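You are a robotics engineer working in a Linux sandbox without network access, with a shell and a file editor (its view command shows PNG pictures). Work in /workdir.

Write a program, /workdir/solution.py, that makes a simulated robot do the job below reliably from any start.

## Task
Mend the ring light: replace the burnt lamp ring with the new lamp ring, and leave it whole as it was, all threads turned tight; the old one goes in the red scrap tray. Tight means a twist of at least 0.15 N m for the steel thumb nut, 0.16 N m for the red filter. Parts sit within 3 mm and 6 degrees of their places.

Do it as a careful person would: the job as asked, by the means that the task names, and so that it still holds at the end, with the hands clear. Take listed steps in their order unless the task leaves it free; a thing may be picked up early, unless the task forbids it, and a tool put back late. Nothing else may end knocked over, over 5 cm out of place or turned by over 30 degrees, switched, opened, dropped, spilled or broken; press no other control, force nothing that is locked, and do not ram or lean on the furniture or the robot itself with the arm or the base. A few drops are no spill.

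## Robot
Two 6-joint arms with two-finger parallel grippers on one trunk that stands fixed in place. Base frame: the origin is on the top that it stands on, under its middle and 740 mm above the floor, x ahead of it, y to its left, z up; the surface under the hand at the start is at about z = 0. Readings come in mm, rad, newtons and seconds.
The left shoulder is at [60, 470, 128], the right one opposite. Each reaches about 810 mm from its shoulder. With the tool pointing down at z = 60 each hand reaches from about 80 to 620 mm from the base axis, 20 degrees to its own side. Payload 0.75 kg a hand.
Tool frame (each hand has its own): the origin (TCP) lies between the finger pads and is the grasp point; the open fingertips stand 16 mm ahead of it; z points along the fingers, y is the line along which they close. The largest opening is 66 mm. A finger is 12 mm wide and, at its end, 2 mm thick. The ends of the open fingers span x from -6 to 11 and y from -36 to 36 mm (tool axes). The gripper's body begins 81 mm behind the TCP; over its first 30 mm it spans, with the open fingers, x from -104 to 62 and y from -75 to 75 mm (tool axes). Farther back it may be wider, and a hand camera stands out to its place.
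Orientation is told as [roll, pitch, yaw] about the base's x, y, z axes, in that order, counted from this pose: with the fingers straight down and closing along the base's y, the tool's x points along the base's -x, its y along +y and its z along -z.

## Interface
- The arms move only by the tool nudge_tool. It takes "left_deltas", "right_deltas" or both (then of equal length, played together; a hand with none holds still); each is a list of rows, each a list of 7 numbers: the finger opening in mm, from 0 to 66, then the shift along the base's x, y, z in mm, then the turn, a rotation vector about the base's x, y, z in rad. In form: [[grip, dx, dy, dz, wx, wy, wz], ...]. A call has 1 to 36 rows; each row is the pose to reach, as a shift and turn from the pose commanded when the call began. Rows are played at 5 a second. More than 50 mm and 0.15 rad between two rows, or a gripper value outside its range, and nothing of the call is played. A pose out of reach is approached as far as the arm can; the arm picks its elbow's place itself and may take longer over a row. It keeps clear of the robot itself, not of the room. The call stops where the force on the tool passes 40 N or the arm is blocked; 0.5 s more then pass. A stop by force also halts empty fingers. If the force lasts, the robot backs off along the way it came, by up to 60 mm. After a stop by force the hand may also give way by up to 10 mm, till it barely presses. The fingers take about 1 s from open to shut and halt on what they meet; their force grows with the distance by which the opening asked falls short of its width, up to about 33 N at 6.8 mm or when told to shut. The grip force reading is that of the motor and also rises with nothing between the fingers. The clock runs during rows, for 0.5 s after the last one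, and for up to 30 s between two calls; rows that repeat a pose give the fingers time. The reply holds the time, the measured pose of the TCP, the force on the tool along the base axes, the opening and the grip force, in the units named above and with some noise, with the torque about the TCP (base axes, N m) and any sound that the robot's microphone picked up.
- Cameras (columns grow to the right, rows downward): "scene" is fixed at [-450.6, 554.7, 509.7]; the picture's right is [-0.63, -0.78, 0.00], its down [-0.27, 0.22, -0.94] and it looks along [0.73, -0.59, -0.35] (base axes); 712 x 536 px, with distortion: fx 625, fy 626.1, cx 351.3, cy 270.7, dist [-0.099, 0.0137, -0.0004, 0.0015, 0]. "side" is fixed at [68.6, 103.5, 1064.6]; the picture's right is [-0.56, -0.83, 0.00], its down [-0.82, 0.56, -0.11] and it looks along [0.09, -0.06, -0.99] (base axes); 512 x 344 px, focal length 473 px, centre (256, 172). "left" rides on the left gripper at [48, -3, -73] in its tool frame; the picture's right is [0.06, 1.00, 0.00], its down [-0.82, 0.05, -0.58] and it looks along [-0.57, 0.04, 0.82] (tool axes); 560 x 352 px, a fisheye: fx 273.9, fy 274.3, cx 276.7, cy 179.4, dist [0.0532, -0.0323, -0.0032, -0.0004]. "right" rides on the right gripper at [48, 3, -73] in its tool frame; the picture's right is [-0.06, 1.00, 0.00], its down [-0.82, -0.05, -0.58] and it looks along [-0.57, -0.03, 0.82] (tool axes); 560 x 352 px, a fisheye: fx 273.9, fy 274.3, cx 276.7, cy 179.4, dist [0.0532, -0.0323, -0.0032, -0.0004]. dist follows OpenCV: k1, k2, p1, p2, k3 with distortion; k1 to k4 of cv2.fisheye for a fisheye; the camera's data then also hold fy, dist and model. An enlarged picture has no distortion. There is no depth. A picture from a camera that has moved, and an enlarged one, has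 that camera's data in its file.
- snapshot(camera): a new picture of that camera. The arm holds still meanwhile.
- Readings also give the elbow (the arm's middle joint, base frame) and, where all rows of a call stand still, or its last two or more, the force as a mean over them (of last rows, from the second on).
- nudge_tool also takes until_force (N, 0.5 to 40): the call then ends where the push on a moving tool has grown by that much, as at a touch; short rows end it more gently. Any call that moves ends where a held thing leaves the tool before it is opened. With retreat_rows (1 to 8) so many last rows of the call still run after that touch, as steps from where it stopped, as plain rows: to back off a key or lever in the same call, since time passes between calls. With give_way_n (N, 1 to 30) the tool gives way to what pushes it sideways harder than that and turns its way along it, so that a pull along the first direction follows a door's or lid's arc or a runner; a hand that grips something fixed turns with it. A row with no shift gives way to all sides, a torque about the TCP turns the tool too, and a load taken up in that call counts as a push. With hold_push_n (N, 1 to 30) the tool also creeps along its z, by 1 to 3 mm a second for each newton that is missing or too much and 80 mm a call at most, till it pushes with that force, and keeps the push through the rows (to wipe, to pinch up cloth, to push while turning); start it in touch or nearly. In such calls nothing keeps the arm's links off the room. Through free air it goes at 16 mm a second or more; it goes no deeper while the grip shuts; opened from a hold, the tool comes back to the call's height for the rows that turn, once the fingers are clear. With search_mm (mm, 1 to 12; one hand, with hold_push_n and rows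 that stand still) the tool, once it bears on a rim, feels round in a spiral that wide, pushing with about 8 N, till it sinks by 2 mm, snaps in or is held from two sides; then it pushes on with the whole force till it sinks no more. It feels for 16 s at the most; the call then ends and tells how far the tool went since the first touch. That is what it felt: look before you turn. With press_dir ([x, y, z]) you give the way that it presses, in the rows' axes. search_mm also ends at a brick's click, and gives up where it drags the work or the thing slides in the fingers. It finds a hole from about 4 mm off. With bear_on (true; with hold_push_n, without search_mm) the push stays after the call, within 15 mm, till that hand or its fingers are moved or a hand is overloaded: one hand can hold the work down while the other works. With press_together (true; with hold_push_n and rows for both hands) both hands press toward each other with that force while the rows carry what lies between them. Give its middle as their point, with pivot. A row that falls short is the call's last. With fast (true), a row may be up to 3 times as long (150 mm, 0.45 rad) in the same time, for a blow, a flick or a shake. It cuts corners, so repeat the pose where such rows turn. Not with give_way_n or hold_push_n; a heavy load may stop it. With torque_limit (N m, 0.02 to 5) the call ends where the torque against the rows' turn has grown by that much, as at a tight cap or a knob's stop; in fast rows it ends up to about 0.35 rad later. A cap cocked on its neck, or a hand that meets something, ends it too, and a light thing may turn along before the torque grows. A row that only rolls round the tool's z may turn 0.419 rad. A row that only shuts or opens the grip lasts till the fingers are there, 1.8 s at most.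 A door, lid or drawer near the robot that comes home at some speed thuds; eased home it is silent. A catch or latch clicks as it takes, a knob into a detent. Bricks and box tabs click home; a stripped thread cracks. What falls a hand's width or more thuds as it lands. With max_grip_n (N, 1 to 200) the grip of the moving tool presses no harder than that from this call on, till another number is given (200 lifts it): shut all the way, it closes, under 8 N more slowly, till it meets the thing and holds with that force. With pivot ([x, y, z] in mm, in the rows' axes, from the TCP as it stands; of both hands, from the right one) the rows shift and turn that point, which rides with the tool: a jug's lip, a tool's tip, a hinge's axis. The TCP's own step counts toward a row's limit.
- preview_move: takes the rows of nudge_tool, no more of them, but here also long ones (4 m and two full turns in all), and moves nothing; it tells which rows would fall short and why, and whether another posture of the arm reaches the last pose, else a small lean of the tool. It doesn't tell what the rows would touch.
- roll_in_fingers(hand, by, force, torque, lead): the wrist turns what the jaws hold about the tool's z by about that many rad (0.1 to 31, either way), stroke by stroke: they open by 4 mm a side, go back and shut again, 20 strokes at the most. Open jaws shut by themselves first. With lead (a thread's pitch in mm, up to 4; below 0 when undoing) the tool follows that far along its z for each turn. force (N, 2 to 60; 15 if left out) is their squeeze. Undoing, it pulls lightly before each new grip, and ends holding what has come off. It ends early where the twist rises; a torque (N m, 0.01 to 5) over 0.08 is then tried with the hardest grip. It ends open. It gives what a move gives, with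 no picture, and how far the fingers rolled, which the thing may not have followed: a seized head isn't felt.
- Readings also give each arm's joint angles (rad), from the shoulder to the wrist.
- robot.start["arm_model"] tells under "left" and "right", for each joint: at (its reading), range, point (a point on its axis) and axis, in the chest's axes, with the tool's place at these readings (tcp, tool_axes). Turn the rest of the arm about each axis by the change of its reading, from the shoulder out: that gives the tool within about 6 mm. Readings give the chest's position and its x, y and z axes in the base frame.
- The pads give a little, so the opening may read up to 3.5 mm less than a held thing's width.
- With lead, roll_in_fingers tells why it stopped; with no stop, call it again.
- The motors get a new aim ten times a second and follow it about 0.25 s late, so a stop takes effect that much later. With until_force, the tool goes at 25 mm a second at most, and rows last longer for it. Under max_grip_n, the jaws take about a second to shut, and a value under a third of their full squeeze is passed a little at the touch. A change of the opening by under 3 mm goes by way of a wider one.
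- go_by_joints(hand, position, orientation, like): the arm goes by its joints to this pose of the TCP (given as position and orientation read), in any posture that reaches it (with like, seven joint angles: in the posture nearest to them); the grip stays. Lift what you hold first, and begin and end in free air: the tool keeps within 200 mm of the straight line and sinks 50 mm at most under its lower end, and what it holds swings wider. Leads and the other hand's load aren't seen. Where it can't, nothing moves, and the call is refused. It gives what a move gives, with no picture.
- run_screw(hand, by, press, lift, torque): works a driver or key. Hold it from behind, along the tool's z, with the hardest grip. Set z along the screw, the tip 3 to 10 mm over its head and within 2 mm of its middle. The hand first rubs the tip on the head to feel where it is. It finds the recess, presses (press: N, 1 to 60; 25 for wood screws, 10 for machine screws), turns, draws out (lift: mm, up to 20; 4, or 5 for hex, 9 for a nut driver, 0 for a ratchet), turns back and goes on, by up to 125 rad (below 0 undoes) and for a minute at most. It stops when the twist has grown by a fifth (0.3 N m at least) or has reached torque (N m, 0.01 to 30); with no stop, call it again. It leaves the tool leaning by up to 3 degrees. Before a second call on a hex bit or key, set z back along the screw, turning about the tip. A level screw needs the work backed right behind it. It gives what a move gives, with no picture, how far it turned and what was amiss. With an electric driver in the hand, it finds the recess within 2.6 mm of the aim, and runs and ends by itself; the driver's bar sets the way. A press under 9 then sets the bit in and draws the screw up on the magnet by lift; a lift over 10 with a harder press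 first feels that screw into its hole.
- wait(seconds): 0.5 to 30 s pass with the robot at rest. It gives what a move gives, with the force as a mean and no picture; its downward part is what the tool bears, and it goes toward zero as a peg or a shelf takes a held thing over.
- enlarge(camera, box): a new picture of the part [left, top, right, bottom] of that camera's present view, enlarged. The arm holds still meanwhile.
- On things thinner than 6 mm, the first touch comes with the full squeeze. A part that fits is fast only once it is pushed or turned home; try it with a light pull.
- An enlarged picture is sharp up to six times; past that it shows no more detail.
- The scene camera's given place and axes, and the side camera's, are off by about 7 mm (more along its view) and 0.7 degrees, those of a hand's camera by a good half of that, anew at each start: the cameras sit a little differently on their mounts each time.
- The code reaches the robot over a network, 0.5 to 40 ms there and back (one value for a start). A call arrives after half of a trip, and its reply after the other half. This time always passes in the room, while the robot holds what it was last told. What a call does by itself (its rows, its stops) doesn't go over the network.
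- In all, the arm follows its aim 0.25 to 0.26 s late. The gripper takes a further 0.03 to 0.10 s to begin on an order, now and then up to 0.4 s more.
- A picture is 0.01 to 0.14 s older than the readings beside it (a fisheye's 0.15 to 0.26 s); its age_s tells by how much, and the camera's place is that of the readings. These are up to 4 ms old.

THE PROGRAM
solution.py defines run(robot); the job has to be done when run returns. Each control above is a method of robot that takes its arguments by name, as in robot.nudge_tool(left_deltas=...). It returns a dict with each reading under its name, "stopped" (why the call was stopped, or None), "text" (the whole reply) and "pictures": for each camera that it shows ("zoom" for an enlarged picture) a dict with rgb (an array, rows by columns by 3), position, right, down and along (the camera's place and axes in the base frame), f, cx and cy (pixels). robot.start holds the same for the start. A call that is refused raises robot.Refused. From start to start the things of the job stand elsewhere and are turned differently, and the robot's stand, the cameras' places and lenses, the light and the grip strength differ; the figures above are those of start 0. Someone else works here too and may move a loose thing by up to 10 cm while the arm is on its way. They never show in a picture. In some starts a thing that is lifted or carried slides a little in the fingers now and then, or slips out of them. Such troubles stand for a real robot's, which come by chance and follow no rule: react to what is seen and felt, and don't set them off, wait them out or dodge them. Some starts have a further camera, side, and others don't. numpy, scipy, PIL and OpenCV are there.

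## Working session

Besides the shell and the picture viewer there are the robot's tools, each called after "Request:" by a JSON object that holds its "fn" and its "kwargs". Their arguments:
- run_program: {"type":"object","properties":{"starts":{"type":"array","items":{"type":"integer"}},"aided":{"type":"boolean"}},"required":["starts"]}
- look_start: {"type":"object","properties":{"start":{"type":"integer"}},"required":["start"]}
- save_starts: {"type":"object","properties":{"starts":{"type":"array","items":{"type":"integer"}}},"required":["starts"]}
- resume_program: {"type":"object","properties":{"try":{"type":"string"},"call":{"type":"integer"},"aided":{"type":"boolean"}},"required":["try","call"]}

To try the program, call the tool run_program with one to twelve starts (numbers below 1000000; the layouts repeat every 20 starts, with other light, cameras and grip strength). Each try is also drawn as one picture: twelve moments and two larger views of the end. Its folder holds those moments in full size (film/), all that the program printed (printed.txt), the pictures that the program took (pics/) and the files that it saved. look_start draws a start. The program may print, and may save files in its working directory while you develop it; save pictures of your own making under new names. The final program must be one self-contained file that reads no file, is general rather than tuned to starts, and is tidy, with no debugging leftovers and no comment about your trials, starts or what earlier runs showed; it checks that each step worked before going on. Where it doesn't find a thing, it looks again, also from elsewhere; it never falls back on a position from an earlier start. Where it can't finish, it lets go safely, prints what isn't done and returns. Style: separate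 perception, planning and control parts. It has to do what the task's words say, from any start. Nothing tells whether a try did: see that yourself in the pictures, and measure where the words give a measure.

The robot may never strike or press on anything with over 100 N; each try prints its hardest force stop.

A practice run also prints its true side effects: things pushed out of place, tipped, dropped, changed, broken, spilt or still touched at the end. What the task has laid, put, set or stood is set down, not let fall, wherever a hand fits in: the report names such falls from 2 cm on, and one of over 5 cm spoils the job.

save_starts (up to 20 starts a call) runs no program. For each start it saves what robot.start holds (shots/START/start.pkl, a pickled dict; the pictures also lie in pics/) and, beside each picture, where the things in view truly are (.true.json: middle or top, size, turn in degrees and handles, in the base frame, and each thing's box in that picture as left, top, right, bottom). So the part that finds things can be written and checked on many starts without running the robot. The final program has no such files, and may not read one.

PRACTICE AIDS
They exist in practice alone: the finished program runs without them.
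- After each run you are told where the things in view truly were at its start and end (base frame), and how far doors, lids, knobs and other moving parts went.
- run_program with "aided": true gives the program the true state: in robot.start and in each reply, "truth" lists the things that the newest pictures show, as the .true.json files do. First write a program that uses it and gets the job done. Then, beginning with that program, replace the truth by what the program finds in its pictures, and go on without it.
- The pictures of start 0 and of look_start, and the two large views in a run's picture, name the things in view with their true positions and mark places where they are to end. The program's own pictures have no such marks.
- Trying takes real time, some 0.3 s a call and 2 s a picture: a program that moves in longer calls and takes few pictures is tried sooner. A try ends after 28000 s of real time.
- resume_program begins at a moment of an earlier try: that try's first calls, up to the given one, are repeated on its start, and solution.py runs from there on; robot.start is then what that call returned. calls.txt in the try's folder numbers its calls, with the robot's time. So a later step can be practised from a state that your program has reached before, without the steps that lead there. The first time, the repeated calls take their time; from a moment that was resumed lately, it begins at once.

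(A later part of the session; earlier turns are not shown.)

```bash
cd /workdir; sed -n 420,520p src/f_job.py; cat src/dd_plan.py
```

```text
    def tighten(self, hand, part, yaw):
        """Turns a part on in short bouts, as hard as the fingers can. False if it runs freely."""
        firm = 0
        for _ in range(6):
            self.surround(hand, part, yaw)
            twists = [self.spin(hand, part, 0.1) for _ in range(6)]
            hand.roll(-0.6, part.width + 8)
            twist = np.mean(sorted(twists)[-2:])
            firm += twist > self.TIGHT
            if firm == 2 or twist < 0.1:
                break
        return firm == 2

    def put_on(self, part):
        hand = self.hand_at_light(part)
        yaw = self.stroke(hand, part)[0] if part.threaded else self.cross_yaw(hand)
        if part in self.bench.mounted:
            self.approach(hand, part, yaw)
        else:
            self.fetch(hand, part)
            self.set_on(hand, part, yaw)
        if part.threaded:
            self.screw_down(hand, part)
        hand.move(shift(0, 0, 22) @ hand.tool, pace=12, learn=False)
        self.sight_part(hand, part)

    def dismantle(self, part):
        if part in self.bench.mounted:
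            self.take_off(part)
        for hand in self.hands:
            if hand.load is part:
                self.park(hand, [hand])

    def discard(self, part):
        if part in self.bench.mounted:
            self.take_off(part)
        self.scrap(part)

    # ---- the whole job

    def recover(self, part):
        """Gets the hands clear after a mishap, and finds out where the part is."""
        for hand in self.hands:
            if hand.load and not hand.holds(hand.load):
                hand.load = None
            if not hand.load and hand.opening < part.width + 8:
                hand.jaws(part.width + 8)
            if hand.position[2] < TRAVEL - 15:
                p = hand.position
                hand.move(pointing_down(np.r_[p[:2], min(TRAVEL, hand.ceiling(p))], yaw_of(hand.tool)), pace=10, learn=False)
        if part.place is None and all(hand.load is not part for hand in self.hands):
            self.locate(part)

    def locate(self, part):
        """Looks for a part on the light, and then on the table."""
        hand, mounted = self.hand_at_light(part), self.bench.mounted
        if part in mounted:
            mounted.remove(part)
        self.travel(hand, pointing_down(hand.drawn_in(self.bench.seat(part)[:3, 3] * [1, 1, 0] + UP * TRAVEL), self.cross_yaw(hand)), 4)
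        hand.jaws(WIDEST)
        if self.sight_part(hand, part, list(np.arange(0, part.entry + 3, 3.0))):
            mounted.append(part)
        else:
            self.search(part)

    def attempt(self, step, part):
        """Does a step, and takes it up again from what is found if something goes amiss."""
        for left in range(4, -1, -1):
            try:
                if left < 4:
                    self.recover(part)
                return step(part)
            except Trouble as trouble:
                if not left:
                    raise
                print(f"Trying again: {trouble}.")

    def mend(self):
        bench = self.bench
        burnt, *kept = bench.parts
        self.survey()
        for part in reversed(kept):
            self.attempt(self.dismantle, part)
        self.attempt(self.discard, burnt)
        for part in (bench.new_ring, *kept):
            self.attempt(self.put_on, part)
        for hand in self.hands:
            self.rest(hand)


def run(robot):
    Job(robot).mend()
# ======================================================================================
# Planning
# ======================================================================================

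TRAVEL = 170.0      # at this height of the TCP, a held part clears the light
HOVER = 62.0        # from this height of the TCP, a thing on the table is looked at


class Table:
    """What is known of the table top: where it is bare, and how high things stand on it."""

    CELL = 3.0
    CORNER = np.array([-180.0, -630.0])
    SHAPE = (300, 420)
    SLOPE = 1.5     # what is not known is taken to rise this steeply from where the bare table ends

    def __init__(self):
        self.bare = np.zeros(self.SHAPE, bool)
        self.points = lifted(self.CORNER + np.indices(self.SHAPE).reshape(2, -1).T * self.CELL, 0)

    def update(self, view, light):
        """Takes in a view. Only a steep look, past the light, can show that a place is taken."""
        eye, bare = view.camera[:3, 3], self.bare.reshape(-1)
        slant = np.linalg.norm(self.points - eye * [1, 1, 0], axis=1) / eye[2]
        cells = np.flatnonzero(slant < 1.4)
        Q = apply(inv(view.camera), self.points[cells])
        seen = view.sees(Q)
        cells, Q = cells[seen], Q[seen]
        free = looks_bare(view, Q)
        steep = unhidden(Q, slant[cells] < 0.6, screens([block(35, 65, 0, 140)], inv(view.camera) @ light))
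        bare[cells[free | steep]] = free[free | steep]

    def lies_open(self, p, width):
        """Whether bare table has been seen round a place, as it is not round a printed picture."""
        cells = np.round((circle(p[:2], 0.7 * width + 22, 40)[0] - self.CORNER) / self.CELL).astype(int)
        inside = ((cells >= 0) & (cells < self.SHAPE)).all(1)
        return self.bare[tuple(cells[inside].T)].sum() >= 12

    def covered(self, solid, T, margin):
        """The cells under a solid that stands at T."""
        near = np.flatnonzero(abs(self.points - T[:3, 3]).max(1) < 110)
        walls = solid.planes[:-2]
        inside = (apply(inv(T), self.points[near])[:, :2] @ walls[:, :2].T + walls[:, 3] < margin).all(1)
        return np.unravel_index(near[inside], self.SHAPE)

    def heights(self, standing_solids, hollows, absent):
        """The height of each cell. Both arguments list (solid, pose); a hollow is cut down to its top."""
        known = np.zeros(self.SHAPE)
        for thing in absent:
            self.bare[self.covered(thing.solids()[0], thing.place, 14)] = True
        for solid, T in standing_solids:
            if isinstance(solid, Prism):
                self.bare[self.covered(solid, T, 14)] = True
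                cells = self.covered(solid, T, 1)
                known[cells] = np.maximum(known[cells], T[2, 3] + solid.z1)
        for solid, T in hollows:
            known[self.covered(solid, T, -1)] = solid.z1
        unknown = ndimage.binary_opening(~self.bare, np.ones((3, 3)), border_value=1)
        return np.maximum(known, ndimage.distance_transform_edt(unknown) * self.CELL * self.SLOPE)


class Room:
    """The free space above the table at one moment."""

    def __init__(self, heights):
        self.heights, self.distances = heights, {}

    def distance(self, points, z):
        """How far each point is, sideways, from anything that stands higher than z."""
        z = max(round(z), 1)
        if z not in self.distances:
            self.distances[z] = ndimage.distance_transform_edt(self.heights < z) * Table.CELL - Table.CELL / 2
        cells = np.round((points[..., :2] - Table.CORNER) / Table.CELL).astype(int)
        cells = np.clip(cells, 0, np.array(Table.SHAPE) - 1)
        return self.distances[z][cells[..., 0], cells[..., 1]]

    def clearance(self, p, yaws, opening):
        """For each yaw, the free space round a gripper that points down with its TCP at p."""
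        frames = np.array([pointing_down(p, yaw)[:2, :2].T for yaw in yaws])
        return np.min([self.distance(points @ frames + p[:2], p[2] - TIP + max(low - 2, 1)).min(1)
                       for low, points in gripper_sections(opening)], axis=0)


def plan_grasp(hand, room, thing, place, liked_yaw, margin=2):
    """The tool's pose on a thing that stands at a place: with room round it, and near a liked yaw."""
    if not hand.reaches(place[:3, 3] + UP * HOVER):
        return None
    if thing.round:
        yaws = liked_yaw + np.radians(np.arange(-180, 180, 10))
    else:
        yaws = yaw_of(place) + np.array([-1, 1]) * math.pi / 2
    p = place[:3, 3] + UP * (TIP + thing.hold)
    clearance = room.clearance(p, yaws, min(WIDEST, thing.width + 14))
    fits = (abs(hand.last_joint(p, yaws)) < 2.8) & (clearance > margin)
    if not fits.any():
        return None
    merit = np.minimum(clearance, 25) - 2 * abs(wrap(yaws - liked_yaw))
    yaw = yaws[np.where(fits, merit, -np.inf).argmax()]
    return standing(place[:3, 3], yaw + math.pi / 2) @ inv(thing.grasp())


def plan_parking(hands, others, room, part, light, liked_yaw, avoid=()):
    """A free place near the light at which all these hands can take hold of a part.

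    Places that the other hands reach too are kept for passing things on.
    """
    points = lifted(np.mgrid[60:480:10, -420:421:10].reshape(2, -1).T, 0)
    free = room.distance(points, 0) - (55 if part.kind == "clamp" else part.width / 2 + 15)
    spare = np.min([hand.spare_reach(points + UP * HOVER) for hand in hands], axis=0)
    inward = np.min([np.linalg.norm((points - hand.shoulder)[:, :2], axis=1) for hand in hands], axis=0)
    away = np.linalg.norm(points - light[:3, 3], axis=1)
    allowed = (free > 6) & (spare > 12) & (inward > 210) & (away > 115)
    for p in avoid:
        allowed &= np.linalg.norm(points - p, axis=1) > 60
    cost = abs(away - 160) + 6 * np.maximum(0, 25 - free) + 3 * np.maximum(0, 70 - spare)
    for hand in others:
        cost += 90 * (hand.spare_reach(points + UP * HOVER) > -20)
    for margin in (16, 9):
        for i in [i for i in np.argsort(cost) if allowed[i]][:150]:
            place = standing(points[i], liked_yaw + math.pi / 2)
            if all(plan_grasp(hand, room, part, place, liked_yaw, margin) is not None for hand in hands):
                return place
    raise Trouble(f"there is no free place for the {part.name}")


def plan_route(hand, goal):
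    """Poses that lead up to the travel height, across, and down to a goal, all within reach."""
    def rise(T):
        p = T[:3, 3]
        top = np.r_[p[:2], max(p[2], TRAVEL)]
        return [pose(T[:3, :3], np.r_[p[:2], max(p[2], min(TRAVEL, hand.ceiling(p)))]),
                pose(T[:3, :3], hand.drawn_in(top))]

    if np.linalg.norm((goal - hand.tool)[:2, 3]) < 12 and abs(wrap(yaw_of(goal) - yaw_of(hand.tool))) < 0.2:
        return [goal]
    return rise(pointing_down(hand.position, yaw_of(hand.tool))) + rise(goal)[::-1] + [goal]


def survey_poses(hand):
    """Poses from which a hand's camera overlooks its side of the table."""
    side = np.sign(hand.shoulder[1])
    views = ((200, 110, 290, -35), (290, 210, 320, 0), (100, 220, 320, 0), (270, 20, 290, 0), (190, 60, 290, -150))
    return [pointing_down((x, side * y, z), side * math.radians(yaw)) for x, y, z, yaw in views]


def sighting_poses(hand, target, heights):
    """Poses from which a hand's camera sees a target from three sides."""
    towards = target - hand.shoulder
    yaws = math.atan2(towards[1], towards[0]) + np.array([0, -0.8, 0.8])
    return [pointing_down(hand.drawn_in(np.r_[(target - 45 * heading(yaw))[:2], z], 25), yaw)
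            for yaw, z in zip(yaws, heights)]
```

```bash
cd /workdir; cat src/c_vision.py src/d_find.py
```

```text
# ======================================================================================
# Perception
# ======================================================================================

class View:
    """A picture with its camera's data."""

    def __init__(self, picture):
        self.rgb = np.ascontiguousarray(picture["rgb"])
        self.focal = np.array([picture["f"], picture.get("fy", picture["f"])])
        self.centre = np.array([picture["cx"], picture["cy"]])
        self.model, self.dist = picture.get("model"), picture.get("dist")
        axes = orthonormal([picture["right"], picture["down"], picture["along"]])
        self.camera = pose(axes, picture["position"])
        self.tone = cv2.GaussianBlur(16 * np.sqrt(self.rgb.astype(np.float32) + 8), (0, 0), 0.8)
        self.smooth = cv2.GaussianBlur(self.rgb.astype(np.float32), (0, 0), 1.2)
        self.blockers, self.table = [], None

    def project(self, Q):
        """The pixels of points given in the camera's frame."""
        if self.model == "fisheye":
            r = np.maximum(np.hypot(Q[:, 0], Q[:, 1]), 1e-9)
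            a = np.minimum(np.arctan2(r, Q[:, 2]), 1.3)
            bent = a * (1 + sum(k * a ** (2 * i + 2) for i, k in enumerate(self.dist)))
            return Q[:, :2] * (bent / r)[:, None] * self.focal + self.centre
        flat = Q[:, :2] / np.maximum(Q[:, 2:], 1)
        if self.model is not None:
            r2 = np.minimum((flat ** 2).sum(1, keepdims=True), 1.5)
            flat = flat * (1 + self.dist[0] * r2 + self.dist[1] * r2 ** 2)
        return flat * self.focal + self.centre

    def shows(self, Q, border=4):
        """Which of these points (camera frame) fall within the picture."""
        u = self.project(Q)
        size = np.array(self.rgb.shape[1::-1])
        ahead = Q[:, 2] > np.maximum(5, 0.56 * np.linalg.norm(Q, axis=1))
        return ahead & (u > border).all(1) & (u < size - 1 - border).all(1)

    def sees(self, Q):
        """Which of these points (camera frame) are shown, and not hidden by the hand or its load."""
        return unhidden(Q, self.shows(Q), self.blockers)

    def edge_peaks(self, pixels, normals, reach):
        """Where, and how strongly, the picture changes along a normal through each pixel."""
        offsets = np.arange(-reach - 2.0, reach + 2.5)
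        tangents = np.c_[-normals[:, 1], normals[:, 0]]
        profile = 0
        for beside in (-2, 0, 2):
            at = (pixels + beside * tangents)[:, None] + offsets[:, None] * normals[:, None]
            profile = profile + cv2.remap(self.tone, at.astype(np.float32), None, cv2.INTER_LINEAR,
                                          borderMode=cv2.BORDER_REPLICATE) / 3
        slope = np.linalg.norm(profile[:, 2:] - profile[:, :-2], axis=2) / 2
        before, here, after = slope[:, :-2], slope[:, 1:-1], slope[:, 2:]
        peak = (here > before) & (here >= after)
        fraction = 0.5 * (before - after) / np.minimum(before - 2 * here + after, -1e-6)
        return offsets[2:-2] + np.where(peak, fraction, 0), np.where(peak, here, 0)


def hidden(points, eye, planes):
    """Which points a convex solid hides from an eye."""
    a = points @ planes[:, :3].T + planes[:, 3]
    b = planes[:, :3] @ eye + planes[:, 3]
    with np.errstate(divide="ignore", invalid="ignore"):
        crossing = a / (a - b)
    enter = np.where(a > b, crossing, -np.inf).max(1)
    leave = np.where(a < b, crossing, np.inf).min(1)
    return (np.maximum(enter, 0.004) < np.minimum(leave, 1)) & ~((a > 0) & (b > 0)).any(1)


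def unhidden(Q, seen, blockers):
    """Which of the seen points (camera frame) no blocker hides."""
    seen = seen.copy()
    for planes in blockers:
        rest = np.flatnonzero(seen)
        seen[rest[hidden(Q[rest], np.zeros(3), planes)]] = False
    return seen


def screens(solids, T):
    """The solids of a thing at T (camera frame), as planes that may hide other things."""
    return [solid.planes @ inv(T) for solid in solids]


def visible_edges(view, solids, T, blockers, step):
    """Edge points of a thing at T (camera frame) that the view shows, with directions and weights."""
    eye = inv(T)[:3, 3]
    found = [(i, *solid.edges(eye, step)) for i, solid in enumerate(solids) if solid.weight]
    owner = np.concatenate([np.full(len(points), i) for i, points, _ in found])
    P, D = (np.concatenate([entry[k] for entry in found]) for k in (1, 2))
    Q = apply(T, P)
    seen = view.shows(Q)
    for i, solid in enumerate(solids):
        others = np.flatnonzero(seen & (owner != i))
        seen[others[hidden(P[others], eye, solid.planes)]] = False
    seen = unhidden(Q, seen, blockers)
    return P[seen], D[seen], np.array([solid.weight for solid in solids])[owner[seen]]


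@dataclass
class Fit:
    """A thing's pose in a camera's frame, the share of its edges found, and the pose's weight."""

    T: np.ndarray
    score: float = 0.0
    information: np.ndarray = None

    def whitener(self, floor):
        covariance = np.linalg.inv(self.information) + np.diag(floor ** 2)
        return np.linalg.cholesky(np.linalg.inv(covariance)).T


FINE = (3, 2, 1.3, 1)
NEAR = (10, 7, 5) + FINE
FAR = (25, 16) + NEAR


def fit_edges(view, solids, expected, sigma, blockers=(), scales=NEAR, pivot=(0, 0, 0),
              start=None, step=2.0):
    """Draws a model onto the picture's edges, from coarse to fine scales (in pixels)."""
    T = expected if start is None else start
    pivot, prior = np.array(pivot, float), np.diag(1 / sigma ** 2)
    for scale in scales:
        P, D, weights = visible_edges(view, solids, T, blockers, step)
        if len(P) < 12:
            return Fit(T)
        Q = apply(T, P)
        pixels = view.project(Q)
        along = view.project(Q + 0.2 * D @ T[:3, :3].T) - pixels
        length = np.maximum(np.linalg.norm(along, axis=1), 1e-9)
        normals = np.c_[along[:, 1], -along[:, 0]] / length[:, None]
        weights = weights * np.minimum(1, length / 0.2 * Q[:, 2] / view.focal[0])
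        offsets, slope = view.edge_peaks(pixels, normals, int(2.5 * scale + 1))
        rank = slope / np.maximum(slope.max(1, keepdims=True), 1e-6)
        strength = slope ** 2 / (slope ** 2 + 25) * np.sqrt(np.minimum(1, rank + 0.05))
        for _ in range(4):
            Q = apply(T, P)
            misses = offsets - ((view.project(Q) - pixels) * normals).sum(1, keepdims=True)
            likely = strength * np.exp(-0.5 * (misses / scale) ** 2)
            total = likely.sum(1)
            residual = (likely * misses).sum(1) / np.maximum(total, 1e-9)
            w = weights * total / (total + 0.15) / (4 * scale ** 2)
            n = normals * view.focal
            pull = np.c_[n, -(n * Q[:, :2]).sum(1) / Q[:, 2]] / Q[:, 2:] @ T[:3, :3]
            J = np.c_[np.cross(P - pivot, pull), pull]
            H = (J.T * w) @ J + prior
            x = np.linalg.solve(H, J.T @ (w * residual) - prior @ gap(expected, T, pivot))
            T = T @ twist(x, pivot)
    return Fit(T, float(likely.max(1) @ weights / weights.sum()), H)


def search_edges(view, solids, expected, sigma, blockers=(), pivot=(0, 0, 0), tries=8, step=2.0):
    """The best of several fits, begun from poses scattered about the expected one."""
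    pivot, dice = np.array(pivot, float), np.random.default_rng(0)
    fits = []
    for k in range(tries):
        start = expected @ twist(dice.normal(size=6) * sigma * 0.7 * (k > 1), pivot)
        scales = (FAR if k % 2 else NEAR)[:-2]
        fits.append(fit_edges(view, solids, expected, sigma, blockers, scales, pivot, start, 1.5 * step))
    best = max(fits, key=lambda fit: fit.score - 0.004 * np.sum((gap(expected, fit.T, pivot) / sigma) ** 2))
    return fit_edges(view, solids, expected, sigma, blockers, FINE[1:], pivot, best.T, step)


class Calibration:
    """Learns from pictures where a hand truly is for given joint readings.

    Its unknowns are the joints' zero errors, the camera's seat on the hand and a shift of the
    whole arm. What they leave unexplained in the last picture is kept as a local correction.
    """

    PRIOR = np.r_[np.full(6, 0.04), spread(0.4, 4), 20, 20, 5]
    PIVOT = np.array([0.0, 0.0, 100.0])

    def __init__(self, arm, mount):
        self.arm, self.nominal_mount = arm, mount
        self.x = np.zeros(15)
        self.fingers, self.sightings, self.local = None, [], np.eye(4)

    @property
    def mount(self):
        return self.nominal_mount @ twist(self.x[6:12])

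    def modelled(self, q, x=None):
        x = self.x if x is None else x
        return shift(*x[12:]) @ self.arm.forward(q + x[:6])

    def tool(self, q):
        return self.local @ self.modelled(q)

    def joints(self, T, near):
        goal = shift(*-self.x[12:]) @ inv(self.local) @ T
        return self.arm.inverse(goal, near + self.x[:6]) - self.x[:6]

    def add_fingers(self, fit):
        self.fingers = fit.T, fit.whitener(spread(0.6, 0.1))
        self.solve()

    def add_sighting(self, q, fit, place):
        """Takes in that a thing whose place is known was seen at joint angles q."""
        if len(self.sightings) < 14 and all(abs(q - old[0]).max() > 0.1 for old in self.sightings):
            self.sightings.append((q, fit.T, fit.whitener(spread(0.2, 0.8)), place))
            self.solve()
        self.local = place @ inv(fit.T) @ inv(self.modelled(q) @ self.mount)

    def solve(self):
        def residuals(x):
            mount = self.nominal_mount @ twist(x[6:12])
            rows = [x / self.PRIOR]
            if self.fingers:
                rows.append(self.fingers[1] @ gap(self.fingers[0], inv(mount)))
            for q, seen, whitener, place in self.sightings:
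                rows.append(whitener @ gap(seen, inv(self.modelled(q, x) @ mount) @ place, self.PIVOT))
            return np.concatenate(rows)

        self.x = least_squares(residuals, self.x, x_scale=self.PRIOR, loss="soft_l1", f_scale=2.5,
                               max_nfev=12).x


# Hue (degrees), saturation, and brightness against the table's, once the colour cast is taken out.
TABLE_COLOUR = np.array([170.0, 155.0, 128.0])
COLOURS = {"red": ((-25, 14), (0.3, 1), (0.25, 9)),
           "brown": ((5, 34), (0.33, 0.85), (0.08, 0.75)),
           "gold": ((32, 60), (0.52, 1), (0.5, 9)),
           "green": ((85, 175), (0.25, 1), (0.15, 9)),
           "blue": ((195, 255), (0.22, 1), (0.2, 9)),
           "white": ((-180, 360), (0, 0.15), (0.75, 9)),
           "black": ((-180, 360), (0, 0.4), (0, 0.85)),
           "steel": ((-180, 360), (0, 0.33), (0, 9))}


def table_colour(view):
    """The table's colour in a picture that shows little else below the camera."""
    height, width = view.rgb.shape[:2]
    return np.median(view.rgb[:height // 3, width // 5:-width // 5].reshape(-1, 3), axis=0)


def colours_at(view, Q):
    """The colours of points (camera frame), as shares of the table's colour."""
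    columns, rows = np.round(view.project(Q)).astype(int).T
    return view.smooth[rows, columns] / view.table


def colour_share(view, Q, colour, blockers=()):
    """The share of those points (camera frame) in view that have this colour."""
    Q = Q[unhidden(Q, view.sees(Q), blockers)]
    if len(Q) < 8:
        return 0.0
    rgb = np.float32(colours_at(view, Q) * TABLE_COLOUR / TABLE_COLOUR[0])
    hsv = cv2.cvtColor(rgb[None], cv2.COLOR_RGB2HSV)[0]
    hsv[:, 0] -= 360 * (hsv[:, 0] > 300)
    low, high = np.array(COLOURS[colour]).T
    return float(((hsv >= low) & (hsv <= high)).all(1).mean())


def looks_bare(view, Q):
    """Which of these points (camera frame) have the colour of the table, lit or in shadow."""
    shade = np.log(colours_at(view, Q) + 0.01)
    level = shade.mean(1)
    return (abs(shade - level[:, None]).max(1) < 0.055) & (level > -0.75) & (level < 0.4)


def face_points(thing):
    """Points spread over a thing's top face."""
    if thing.kind == "tray":
        return lifted(circle((0, 0), 25, 40)[0], TRAY_FLOOR)
    radii = np.interp([0.25, 0.5, 0.75], [0, 1], [thing.bore, thing.width / 2])
    return lifted(np.concatenate([circle((0, 0), radius, 30)[0] for radius in radii]), thing.height)


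class Overhead:
    """The edges in a view, redrawn from straight above and true to scale at one height."""

    def __init__(self, view, height):
        eye = view.camera[:3, 3]
        self.cell = max(0.7, (eye[2] - height) / view.focal[0])
        count = int(0.7 * (eye[2] - height) / self.cell)
        self.corner = eye[:2] - 2 * count * self.cell
        coarse = self.corner + (np.indices((count, count)).reshape(2, -1).T * 4 + 1.5) * self.cell
        Q = apply(inv(view.camera), lifted(coarse, height))
        size = (4 * count, 4 * count)
        pixels = cv2.resize(np.float32(view.project(Q)).reshape(count, count, 2), size)
        seen = cv2.resize(np.float32(view.sees(Q)).reshape(count, count), size) > 0.99
        picture = cv2.remap(view.tone, pixels, None, cv2.INTER_LINEAR, borderMode=cv2.BORDER_REPLICATE)
        gx, gy = (cv2.Sobel(picture, -1, *order, scale=1 / 8) for order in ((0, 1), (1, 0)))
        doubled = np.dstack([(gx * gx - gy * gy).sum(2), 2 * (gx * gy).sum(2)])
        energy = (gx * gx + gy * gy).sum(2)
        self.edges = cv2.GaussianBlur(doubled * (seen / (energy + 12))[..., None], (0, 0), 0.8)

    def match(self, points, directions):
        """For each cell, how well an outline that is centred there agrees with the edges."""
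        cells = np.round(points / self.cell).astype(int)
        half = abs(cells).max()
        angle = 2 * np.arctan2(directions[:, 0], -directions[:, 1])
        score = 0
        for channel, wave in enumerate((np.cos(angle), np.sin(angle))):
            kernel = np.zeros((2 * half + 1, 2 * half + 1), np.float32)
            np.add.at(kernel, tuple((cells + half).T), wave / len(wave))
            score = score + cv2.filter2D(self.edges[..., channel], -1, kernel, borderType=cv2.BORDER_CONSTANT)
        return score


def propose(view, thing, level, count=8):
    """Poses at which the outline of a thing that stands at this level might lie."""
    overhead = Overhead(view, level + thing.height)
    found = [solid.edges(UP * 1e5, 2 * overhead.cell) for solid in thing.solids()]
    points, directions = (np.concatenate(column) for column in zip(*found))
    on_top = points[:, 2] > thing.height - 0.01
    yaws = [0.0] if thing.round else np.arange(0, math.pi, math.pi / 36)
    scores = np.array([overhead.match(*(a[on_top] @ turn(UP * yaw).T[:, :2] for a in (points, directions)))
                       for yaw in yaws])
    best = scores.max(0)
    peaks = np.argwhere((best > 0.15) & (best == ndimage.maximum_filter(best, int(12 / overhead.cell))))
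    peaks = sorted(map(tuple, peaks), key=lambda peak: -best[peak])[:count]
    return [standing((*(overhead.corner + np.array(peak) * overhead.cell), level),
                     yaws[scores[:, peak[0], peak[1]].argmax()]) for peak in peaks]


def find_loose(view, thing, level=0.0, wanted=lambda p: True):
    """The pose of a thing that lies flat at this level and at a wanted place, or None."""
    best, best_score = None, 0.0
    for guess in propose(view, thing, level):
        expected = inv(view.camera) @ guess
        if not wanted(guess[:3, 3]) or colour_share(view, apply(expected, face_points(thing)), thing.colour) < 0.3:
            continue
        sigma = np.r_[0.012, 0.012, 0.01 if thing.round else 0.1, 4, 4, 1.5]
        fit = fit_edges(view, thing.solids(), expected, sigma, view.blockers, NEAR[2:],
                        (0, 0, thing.height), step=1.2)
        if fit.score > max(best_score, 0.42):
            found = view.camera @ fit.T
            best, best_score = standing((*found[:2, 3], level), yaw_of(found)), fit.score
    return best


def find_held(view, part, expected):
    """The fit of a part between the fingers (camera frame), or None. A slight tilt counts as none."""
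    def fit_with(tilt, start, scales):
        sigma = np.r_[np.radians([tilt, 0.7, 0.5 if part.round else 1.5]), 1.5, 3, 3]
        return fit_edges(view, part.solids(), expected, sigma, view.fingers, scales, (0, 0, part.hold + 2), start, 1.0)

    free = fit_with(8, None, FAR)
    level = fit_with(0.7, None, NEAR)
    fit = free if free.score > level.score + 0.05 else level
    return fit if fit.score > 0.4 else None


def find_on_light(view, part, light, others, lifts):
    """How far above its seat a part sits on the light (camera frame), or None if it is not there."""
    seat, blockers = light @ shift(*part.seat), view.blockers + screens(light_solids(others), light)
    sigma = np.r_[0.008, 0.008, 0.004, 0.4, 0.4, 3]
    fits = [fit_edges(view, part.solids(foot=False), seat @ shift(0, 0, lift), sigma, blockers, NEAR[2:],
                      (0, 0, part.height), step=1.0) for lift in lifts]
    for fit in sorted(fits, key=lambda fit: -fit.score):
        lift = apply(inv(seat) @ fit.T, UP * part.height)[2] - part.height
        colour = colour_share(view, apply(fit.T, face_points(part)), part.colour, blockers)
        if fit.score > 0.42 and colour > 0.2 and lift > -2.5:
            return max(lift, 0.0)
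    return None


def find_light(view, parts):
    """The fit of the whole light under the red filter, or None if the view doesn't show it."""
    cap, solids = parts[-1], light_solids(parts)
    top = np.add(cap.seat, UP * cap.height)
    for guess in propose(view, cap, cap.seat[2], count=20):
        if colour_share(view, apply(inv(view.camera) @ guess, face_points(cap)), cap.colour) < 0.4:
            continue
        guesses = [inv(view.camera) @ guess @ standing(np.negative(cap.seat), yaw)
                   for yaw in np.arange(-0.5, 0.5, 1 / 8) * math.pi]
        fits = [fit_edges(view, solids, T, spread(5, 12), view.blockers, NEAR[:-2], top, step=4) for T in guesses]
        fit = search_edges(view, solids, max(fits, key=lambda f: f.score).T, spread(3, 5), view.blockers, top)
        if fit.score > 0.5 and tilt_of(view.camera @ fit.T) < 0.2:
            return fit
    return None
```

```bash
cd /workdir; cat dev/dbg.py dev/lib.py dev/ed.py dev/res.py dev/t21.py dev/pics.py dev/e6.py dev/full.py dev/t12.py; ls runs runs/016*; cat start0/pics/000_scene.true.json 2>/dev/null | head -50
```

```text
# ---------------- debugging hooks (development only)
import os, pickle, traceback, functools, time
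np.set_printoptions(precision=1,suppress=True,linewidth=190)
TXT=open('log.txt','w'); LAST={'t':0}; LOG=[]; DEPTH=[0]; CALLS=[0]
def say(*a): print('%4d %4.0f'%(CALLS[0],LAST['t']),' '*DEPTH[0],*a,file=TXT,flush=True)
def truth(name): return [(t.get('centre'),t['yaw'],t.get('tilt')) for t in LAST.get('truth',[]) if t['name']==name]
def tname(p): return 'steel thumb nut' if p.kind=='nut' else {'new lamp ring':'lamp ring'}.get(p.name,p.name)
class Spy:
    def __init__(s,r): s.r=r; s.start=r.start; s.Refused=r.Refused; LAST.update(r.start)
    def __getattr__(s,n):
        def f(**k):
            r=getattr(s.r,n)(**k); CALLS[0]+=1; LAST.update(r)
            if r.get('stopped'): say('STOPPED',r['stopped'][:150])
            for l in r['text'].split('\n'):
                if l and not l.startswith(('t:','left_','right_','chest','stopped')) and n not in('enlarge','snapshot') and 'joints allow' not in l: say('TEXT',l[:160])
            return r
        return f
def brief(a):
    if isinstance(a,Thing): return a.name
    if isinstance(a,Hand): return a.side
    if isinstance(a,np.ndarray) and a.shape==(4,4): return '%s/%.0f'%(a[:3,3],np.degrees(yaw_of(a)))
    if isinstance(a,Fit): return 'fit%.2f'%a.score
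    if isinstance(a,(list,tuple)): return '['+' '.join(map(brief,a))+']'
    if isinstance(a,View): return 'view'
    if isinstance(a,float): return '%.2f'%a
    return str(a)
def trace(cls,name,after=None,head=True):
    f=getattr(cls,name)
    def g(self,*a,**k):
        if head: say('>',name,*map(brief,a)); DEPTH[0]+=1
        try: r=f(self,*a,**k)
        except Trouble as e:
            if head: DEPTH[0]-=1
            if not getattr(e,'told',0): say('!',name,e); e.told=1
            raise
        if head: DEPTH[0]-=1
        if after: after(self,r,*a,**k)
        return r
    setattr(cls,name,g)
def state(h): return '%s yaw %.0f w %.1f F %s tw %.2f'%(h.position,np.degrees(yaw_of(h.tool)),h.width,h.force,h.twist_felt())
for n in 'survey seek_light calibrate search pick_up fetch park scrap approach unscrew take_off set_on screw_down put_on recover locate verify inspect find_on_light turn_over clear_away'.split():
    if hasattr(Job,n): trace(Job,n)
def _pic(h,v,close=True):
    v.n=CALLS[0]; LOG.append(dict(n=v.n,side=h.side,f=v.focal,c=v.centre,model=v.model,dist=v.dist,cam=v.camera,M=h.calibration.mount,width=h.width,table=v.table,load=h.load and h.load.name,grip=h.grip,truth=LAST.get('truth'),light=JOB[0].bench.light,mounted=[p.name for p in JOB[0].bench.mounted]))
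    LAST['cam']=v.camera; LAST['view']=v
trace(Hand,'picture',_pic,False)
_add=Calibration.add_sighting
def _a(c,q,fit,place):
    g=gap(inv(c.tool(q)@c.mount)@place,fit.T,c.PIVOT); _add(c,q,fit,place); LOG[-1]['T']=fit.T; say('sight %.2f'%fit.score,g*[57,57,57,1,1,1])
Calibration.add_sighting=_a
trace(Job,'check_grip',lambda j,r,h,v:say('grip',gap(h.load.grasp(),h.grip,(0,0,h.load.hold))*[57,57,57,1,1,1],'w',h.width,'at',(h.tool@h.grip)[:3,3],truth(tname(h.load)) or ''),False)
trace(Job,'find',lambda j,r,v,t:say('find',t.name,brief(r),truth(tname(t)) or ''),False)
trace(Job,'travel',lambda j,r,h,g,*a:say('travel',h.side,brief(g),h.miss(g)[0]),False)
trace(Job,'lower_to',lambda j,r,h,g:say('lower_to',brief(g),r),False)
trace(Hand,'settle',lambda h,r,g,w=.6,**k:w<1.3 and (not r or w<1) and say('settle',w,r,h.miss(g)[0]),False)
TW=[]
def onl(p): return [(t[0][2],t[1],t[2]) for t in truth(tname(p)) if t[0][2]>60 and (p.kind!='nut' or (t[0][1]>min(u[0][1] for u in truth('lamp clamp') or [t]))==(p.seat[1]>0))] or ''
_fol=find_on_light
def find_on_light(v,p,*a):
    r=_fol(v,p,*a); say('lift',p.name,brief(r),onl(p),' '.join(TW)); TW.clear(); LOG[-1]['part']=(p.name,p.lift,r); return r
trace(Job,'tighten',lambda j,r,h,p,y:(say('tighten',r,' '.join(TW),onl(p)),TW.clear()),False)
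trace(Hand,'roll',lambda h,r,a,o,**k:o==0 and (TW.append('%.2f'%h.twist_felt()) if 0<a<.31 else say('roll %.2f'%a,state(h))),False)
trace(Hand,'move',lambda h,r,*g,**k:k.get('learn',1) or say('push',h.miss(g[-1])[0],state(h)),False)
class _P(pickle.Pickler):
    def persistent_id(s,o):
        if isinstance(o,Spy): return 'robot'
        if isinstance(o,type) and o.__module__==__name__: return o.__name__
def checkpoint(j):
    _P(open('ck_%d.pkl'%CALLS[0],'wb')).dump(j)
def restore(path,robot):
    class U(pickle.Unpickler):
        def persistent_load(s,n): return robot if n=='robot' else globals()[n]
    j=U(open(path,'rb')).load(); JOB[0]=j; CALLS[0]=int(path.split('_')[-1][:-4]); return j
def _ck(name):
    f=getattr(Job,name)
    def g(s,*a): checkpoint(s); return f(s,*a)
    setattr(Job,name,g)
for n in('take_off','put_on','recover'):
    if hasattr(Job,n): _ck(n)
JOB=[None]; _init=Job.__init__
def _i(s,r): JOB[0]=s; _init(s,r)
Job.__init__=_i
_run=run
def debug(main,robot):
    t=time.process_time()
    try: main(Spy(robot))
    except Exception as e: say(repr(e) if isinstance(e,Trouble) else traceback.format_exc()[-1500:]); print('CRASH',repr(e))
    finally:
        say('cpu',time.process_time()-t); pickle.dump(LOG,open('log.pkl','wb'))
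        try:
            H=JOB[0].bench.room().heights; cv2.imwrite('map.png',cv2.resize(np.uint8(np.clip((H>0)*60+H*1.3,0,255))[::-1,::-1],None,fx=2,fy=2))
        except Exception as e: say(e)
import pickle,sys,os
os.chdir('/workdir')
for f in sorted(os.listdir('src')):
    if f.endswith('.py'): exec(open('src/'+f).read())
np.set_printoptions(precision=2,suppress=True,linewidth=170)
def mkview(l):
    v=View(dict(rgb=l['rgb'],f=l['f'][0],fy=l['f'][1],cx=l['c'][0],cy=l['c'][1],right=[1,0,0],down=[0,1,0],along=[0,0,1],position=[0,0,0],model=l.get('model'),dist=l.get('dist')))
    v.fingers=[p@l['M'] for p in finger_hulls(l['width'])]; return v
def draw(view,solids,T,blockers=(),im=None,col=(0,255,0),k=1):
    if im is None: im=cv2.resize(view.rgb[...,::-1],None,fx=k,fy=k)
    P=visible_edges(view,solids,T,blockers,1.5)[0]
    for u in view.project(apply(T,P)): cv2.circle(im,tuple(np.round((u+.5)*k-.5).astype(int)),0 if k==1 else 1,col,-1)
    return im
def grid(ims,cols,path='v/a.png',k=1):
    h=max(i.shape[0] for i in ims); w=max(i.shape[1] for i in ims); R=-(-len(ims)//cols); o=np.zeros((R*h,cols*w,3),np.uint8)
    for n,i in enumerate(ims): o[n//cols*h:n//cols*h+i.shape[0],n%cols*w:n%cols*w+i.shape[1]]=i
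    cv2.imwrite(path,cv2.resize(o,None,fx=k,fy=k,interpolation=cv2.INTER_AREA))
sys.path.insert(0,'/workdir/dev'); import pics
def logview(l):
    l['rgb']=pics.rgb(l); v=mkview(l); v.camera=l['cam']; v.table=l['table']; v.blockers=list(v.fingers)
    if l['load']: v.blockers+=screens(ALL[l['load']].solids(),inv(l['M'])@l['grip'])
    return v
ALL={p.name:p for p in list_parts()}; ALL['new lamp ring']=replace(ALL['burnt lamp ring'],name='new lamp ring',colour='green')
def restore(path):
    class U(pickle.Unpickler):
        def persistent_load(s,n): return None if n=='robot' else globals()[n]
    return U(open(path,'rb')).load()
def lastck(run):
    import glob; return restore(max(glob.glob(f'runs/{run}/ck_*.pkl'),key=lambda f:int(f.split('_')[-1][:-4])))
def mapim(room): H=room.heights; return cv2.resize(np.uint8(np.clip((H>0)*60+H*1.3,0,255))[::-1,::-1],None,fx=2,fy=2)[...,None].repeat(3,2)
def sub(f,a,b):
    s=open(f).read(); assert s.count(a)==1,(f,a,s.count(a)); open(f,'w').write(s.replace(a,b))
def between(f,a,b,new):
    s=open(f).read(); i=s.index(a); j=s.index(b,i) if b else len(s); open(f,'w').write(s[:i]+new+s[j:])
H='src/e_hand.py'; J='src/f_job.py'; P='src/dd_plan.py'; B='src/bb_parts.py'; F='src/d_find.py'; V='src/c_vision.py'; D='dev/dbg.py'; G='src/a_geometry.py'; S='src/b_shapes.py'
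def main(robot):
    import glob
    j=restore(RES,robot); b=j.bench
    for p,q in zip(b.parts,list_parts()): p.hold=q.hold
    for part in (b.new_ring,*b.parts[1:]):
        if part not in b.mounted: j.put_on(part)
    for h in j.hands: j.rest(h)
def run(robot): debug(main,robot)
exec(open('/workdir/dev/lib.py').read())
np.set_printoptions(precision=0)
ims=[]
for s in (4,5,6):
    j=lastck(f'016_start{s}'); b=j.bench; t=b.new_ring; room=b.room(t); p=t.place[:3,3]+UP*20
    print(s,p,b.light[:3,3],[h.spare_reach(p+UP*42).round() for h in j.hands])
    yaws=np.radians(np.arange(-180,180,15))
    for low,points in gripper_sections(65.4):
        fr=np.array([pointing_down(p,y)[:2,:2].T for y in yaws]); print(low,np.minimum(99,room.distance(points@fr+p[:2],p[2]-TIP+max(low-2,1)).min(1)).astype(int))
    ims.append(mapim(room)[100:560,160:660])
grid(ims,3)
import pickle,sys,os,glob,cv2,numpy as np
def load(run):
    run=glob.glob('/workdir/runs/%s*'%run)[0] if not os.path.isdir(run) else run
    L=pickle.load(open(run+'/log.pkl','rb')); F=sorted((f for f in glob.glob(run+'/pics/*.png') if not os.path.basename(f).startswith('000')),key=lambda f:int(os.path.basename(f).split('_')[0]))
    for l,f in zip(L,F[len(F)-len(L):] if len(F)>=len(L) else F): l['file']=f
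    return L
def rgb(l): return cv2.imread(l['file'])[...,::-1]
if __name__=='__main__':
    L=load(sys.argv[1]); ns=[int(a) for a in sys.argv[3:]]; k=float(sys.argv[2])
    ims=[]
    for l in L:
        if l['n'] in ns:
            im=cv2.resize(cv2.imread(l['file']),None,fx=k,fy=k,interpolation=cv2.INTER_AREA); cv2.putText(im,str(l['n']),(3,14),0,.5,(0,255,255),1); ims.append(im)
    cols=min(len(ims),max(1,int(1400/ims[0].shape[1]))); h=max(i.shape[0] for i in ims); w=max(i.shape[1] for i in ims); R=-(-len(ims)//cols); o=np.zeros((R*h,cols*w,3),np.uint8)
    for n,i in enumerate(ims): o[n//cols*h:n//cols*h+i.shape[0],n%cols*w:n%cols*w+i.shape[1]]=i
    cv2.imwrite('/workdir/v/a.png',o)
def main(robot):
    j=Job(robot); b=j.bench; j.seek_light()
    for part in (b.parts[7],b.parts[5]):
        h=j.hand_at_light(part)
        if not h.calibration.fingers: j.calibrate(h)
        j.take_off(part); j.put_on(part)
def run(robot): debug(main,robot)
def run(robot): debug(_run,robot)
exec(open('/workdir/dev/lib.py').read())
import json,glob
def things(s):
    d={}
    for f in glob.glob(f'shots/{s}/pics/*.true.json'):
        j=json.load(open(f)); j=j if isinstance(j,list) else j.get('things',j)
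        for t in j: d.setdefault(t['name'],t)
    return d
if __name__=='__main__':
  for s in range(20):
    S=pickle.load(open(f'shots/{s}/start.pkl','rb')); K=[Kinematics(S,x) for x in('left','right')]; d=things(s)
    c=np.array(d['red filter']['centre'][:2]); g=np.array(d['lamp ring']['centre'][:2]); t=np.array(d['scrap tray']['centre'][:2]); lf=d['ring light leaflet']
    sp=lambda p,z:'/'.join('%4.0f'%(k.span-np.linalg.norm(np.r_[p,z+k.hand_length]-k.shoulder)) for k in K)
    print(s,'light',c,sp(c,162),'ring',g,sp(g,70),'tray',t,int(d['scrap tray']['yaw']),sp(t,70))
runs:
002_start0
003_start6
004_start0
005_start0
006_start0
007_start0
008_start0
009_start0
009_start1
009_start2
010_start0
011_start0
011_start1
011_start2
011_start3
012_start0
012_start1
012_start3
013_start0
013_start2
014_start0
014_start1
014_start3
014_start7
015_start1
015_start7
015_start8
016_start2
016_start4
016_start5
016_start6
016_start8
016_start9

runs/016_start2:
calls.txt
ck_147.pkl
ck_207.pkl
ck_226.pkl
ck_236.pkl
ck_243.pkl
ck_262.pkl
ck_286.pkl
ck_307.pkl
ck_34.pkl
ck_347.pkl
ck_375.pkl
ck_401.pkl
ck_435.pkl
ck_468.pkl
ck_498.pkl
ck_560.pkl
ck_565.pkl
ck_662.pkl
ck_757.pkl
ck_84.pkl
film.png
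log.pkl
log.txt
map.png
printed.txt
solution.py

runs/016_start4:
calls.txt
ck_140.pkl
ck_193.pkl
ck_215.pkl
ck_237.pkl
ck_257.pkl
ck_278.pkl
ck_313.pkl
ck_314.pkl
ck_34.pkl
ck_80.pkl
film.png
log.pkl
log.txt
map.png
printed.txt
solution.py

runs/016_start5:
calls.txt
ck_147.pkl
ck_195.pkl
ck_214.pkl
ck_232.pkl
ck_251.pkl
ck_270.pkl
ck_311.pkl
ck_312.pkl
ck_36.pkl
ck_88.pkl
film.png
log.pkl
log.txt
map.png
printed.txt
solution.py

runs/016_start6:
calls.txt
ck_137.pkl
ck_194.pkl
ck_214.pkl
ck_232.pkl
ck_250.pkl
ck_269.pkl
ck_307.pkl
ck_308.pkl
ck_34.pkl
ck_82.pkl
film.png
log.pkl
log.txt
map.png
printed.txt
solution.py

runs/016_start8:
calls.txt
ck_143.pkl
ck_205.pkl
ck_227.pkl
ck_246.pkl
ck_267.pkl
ck_286.pkl
ck_306.pkl
ck_330.pkl
ck_34.pkl
ck_358.pkl
ck_383.pkl
ck_437.pkl
ck_464.pkl
ck_575.pkl
ck_659.pkl
ck_704.pkl
ck_709.pkl
ck_84.pkl
film.png
log.pkl
log.txt
map.png
printed.txt
solution.py

runs/016_start9:
calls.txt
ck_153.pkl
ck_204.pkl
ck_210.pkl
ck_239.pkl
ck_259.pkl
ck_280.pkl
ck_300.pkl
ck_323.pkl
ck_36.pkl
ck_364.pkl
ck_391.pkl
ck_419.pkl
ck_449.pkl
ck_476.pkl
ck_506.pkl
ck_563.pkl
ck_567.pkl
ck_588.pkl
ck_592.pkl
ck_604.pkl
ck_609.pkl
ck_621.pkl
ck_626.pkl
ck_84.pkl
film.png
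log.pkl
log.txt
map.png
printed.txt
solution.py
```

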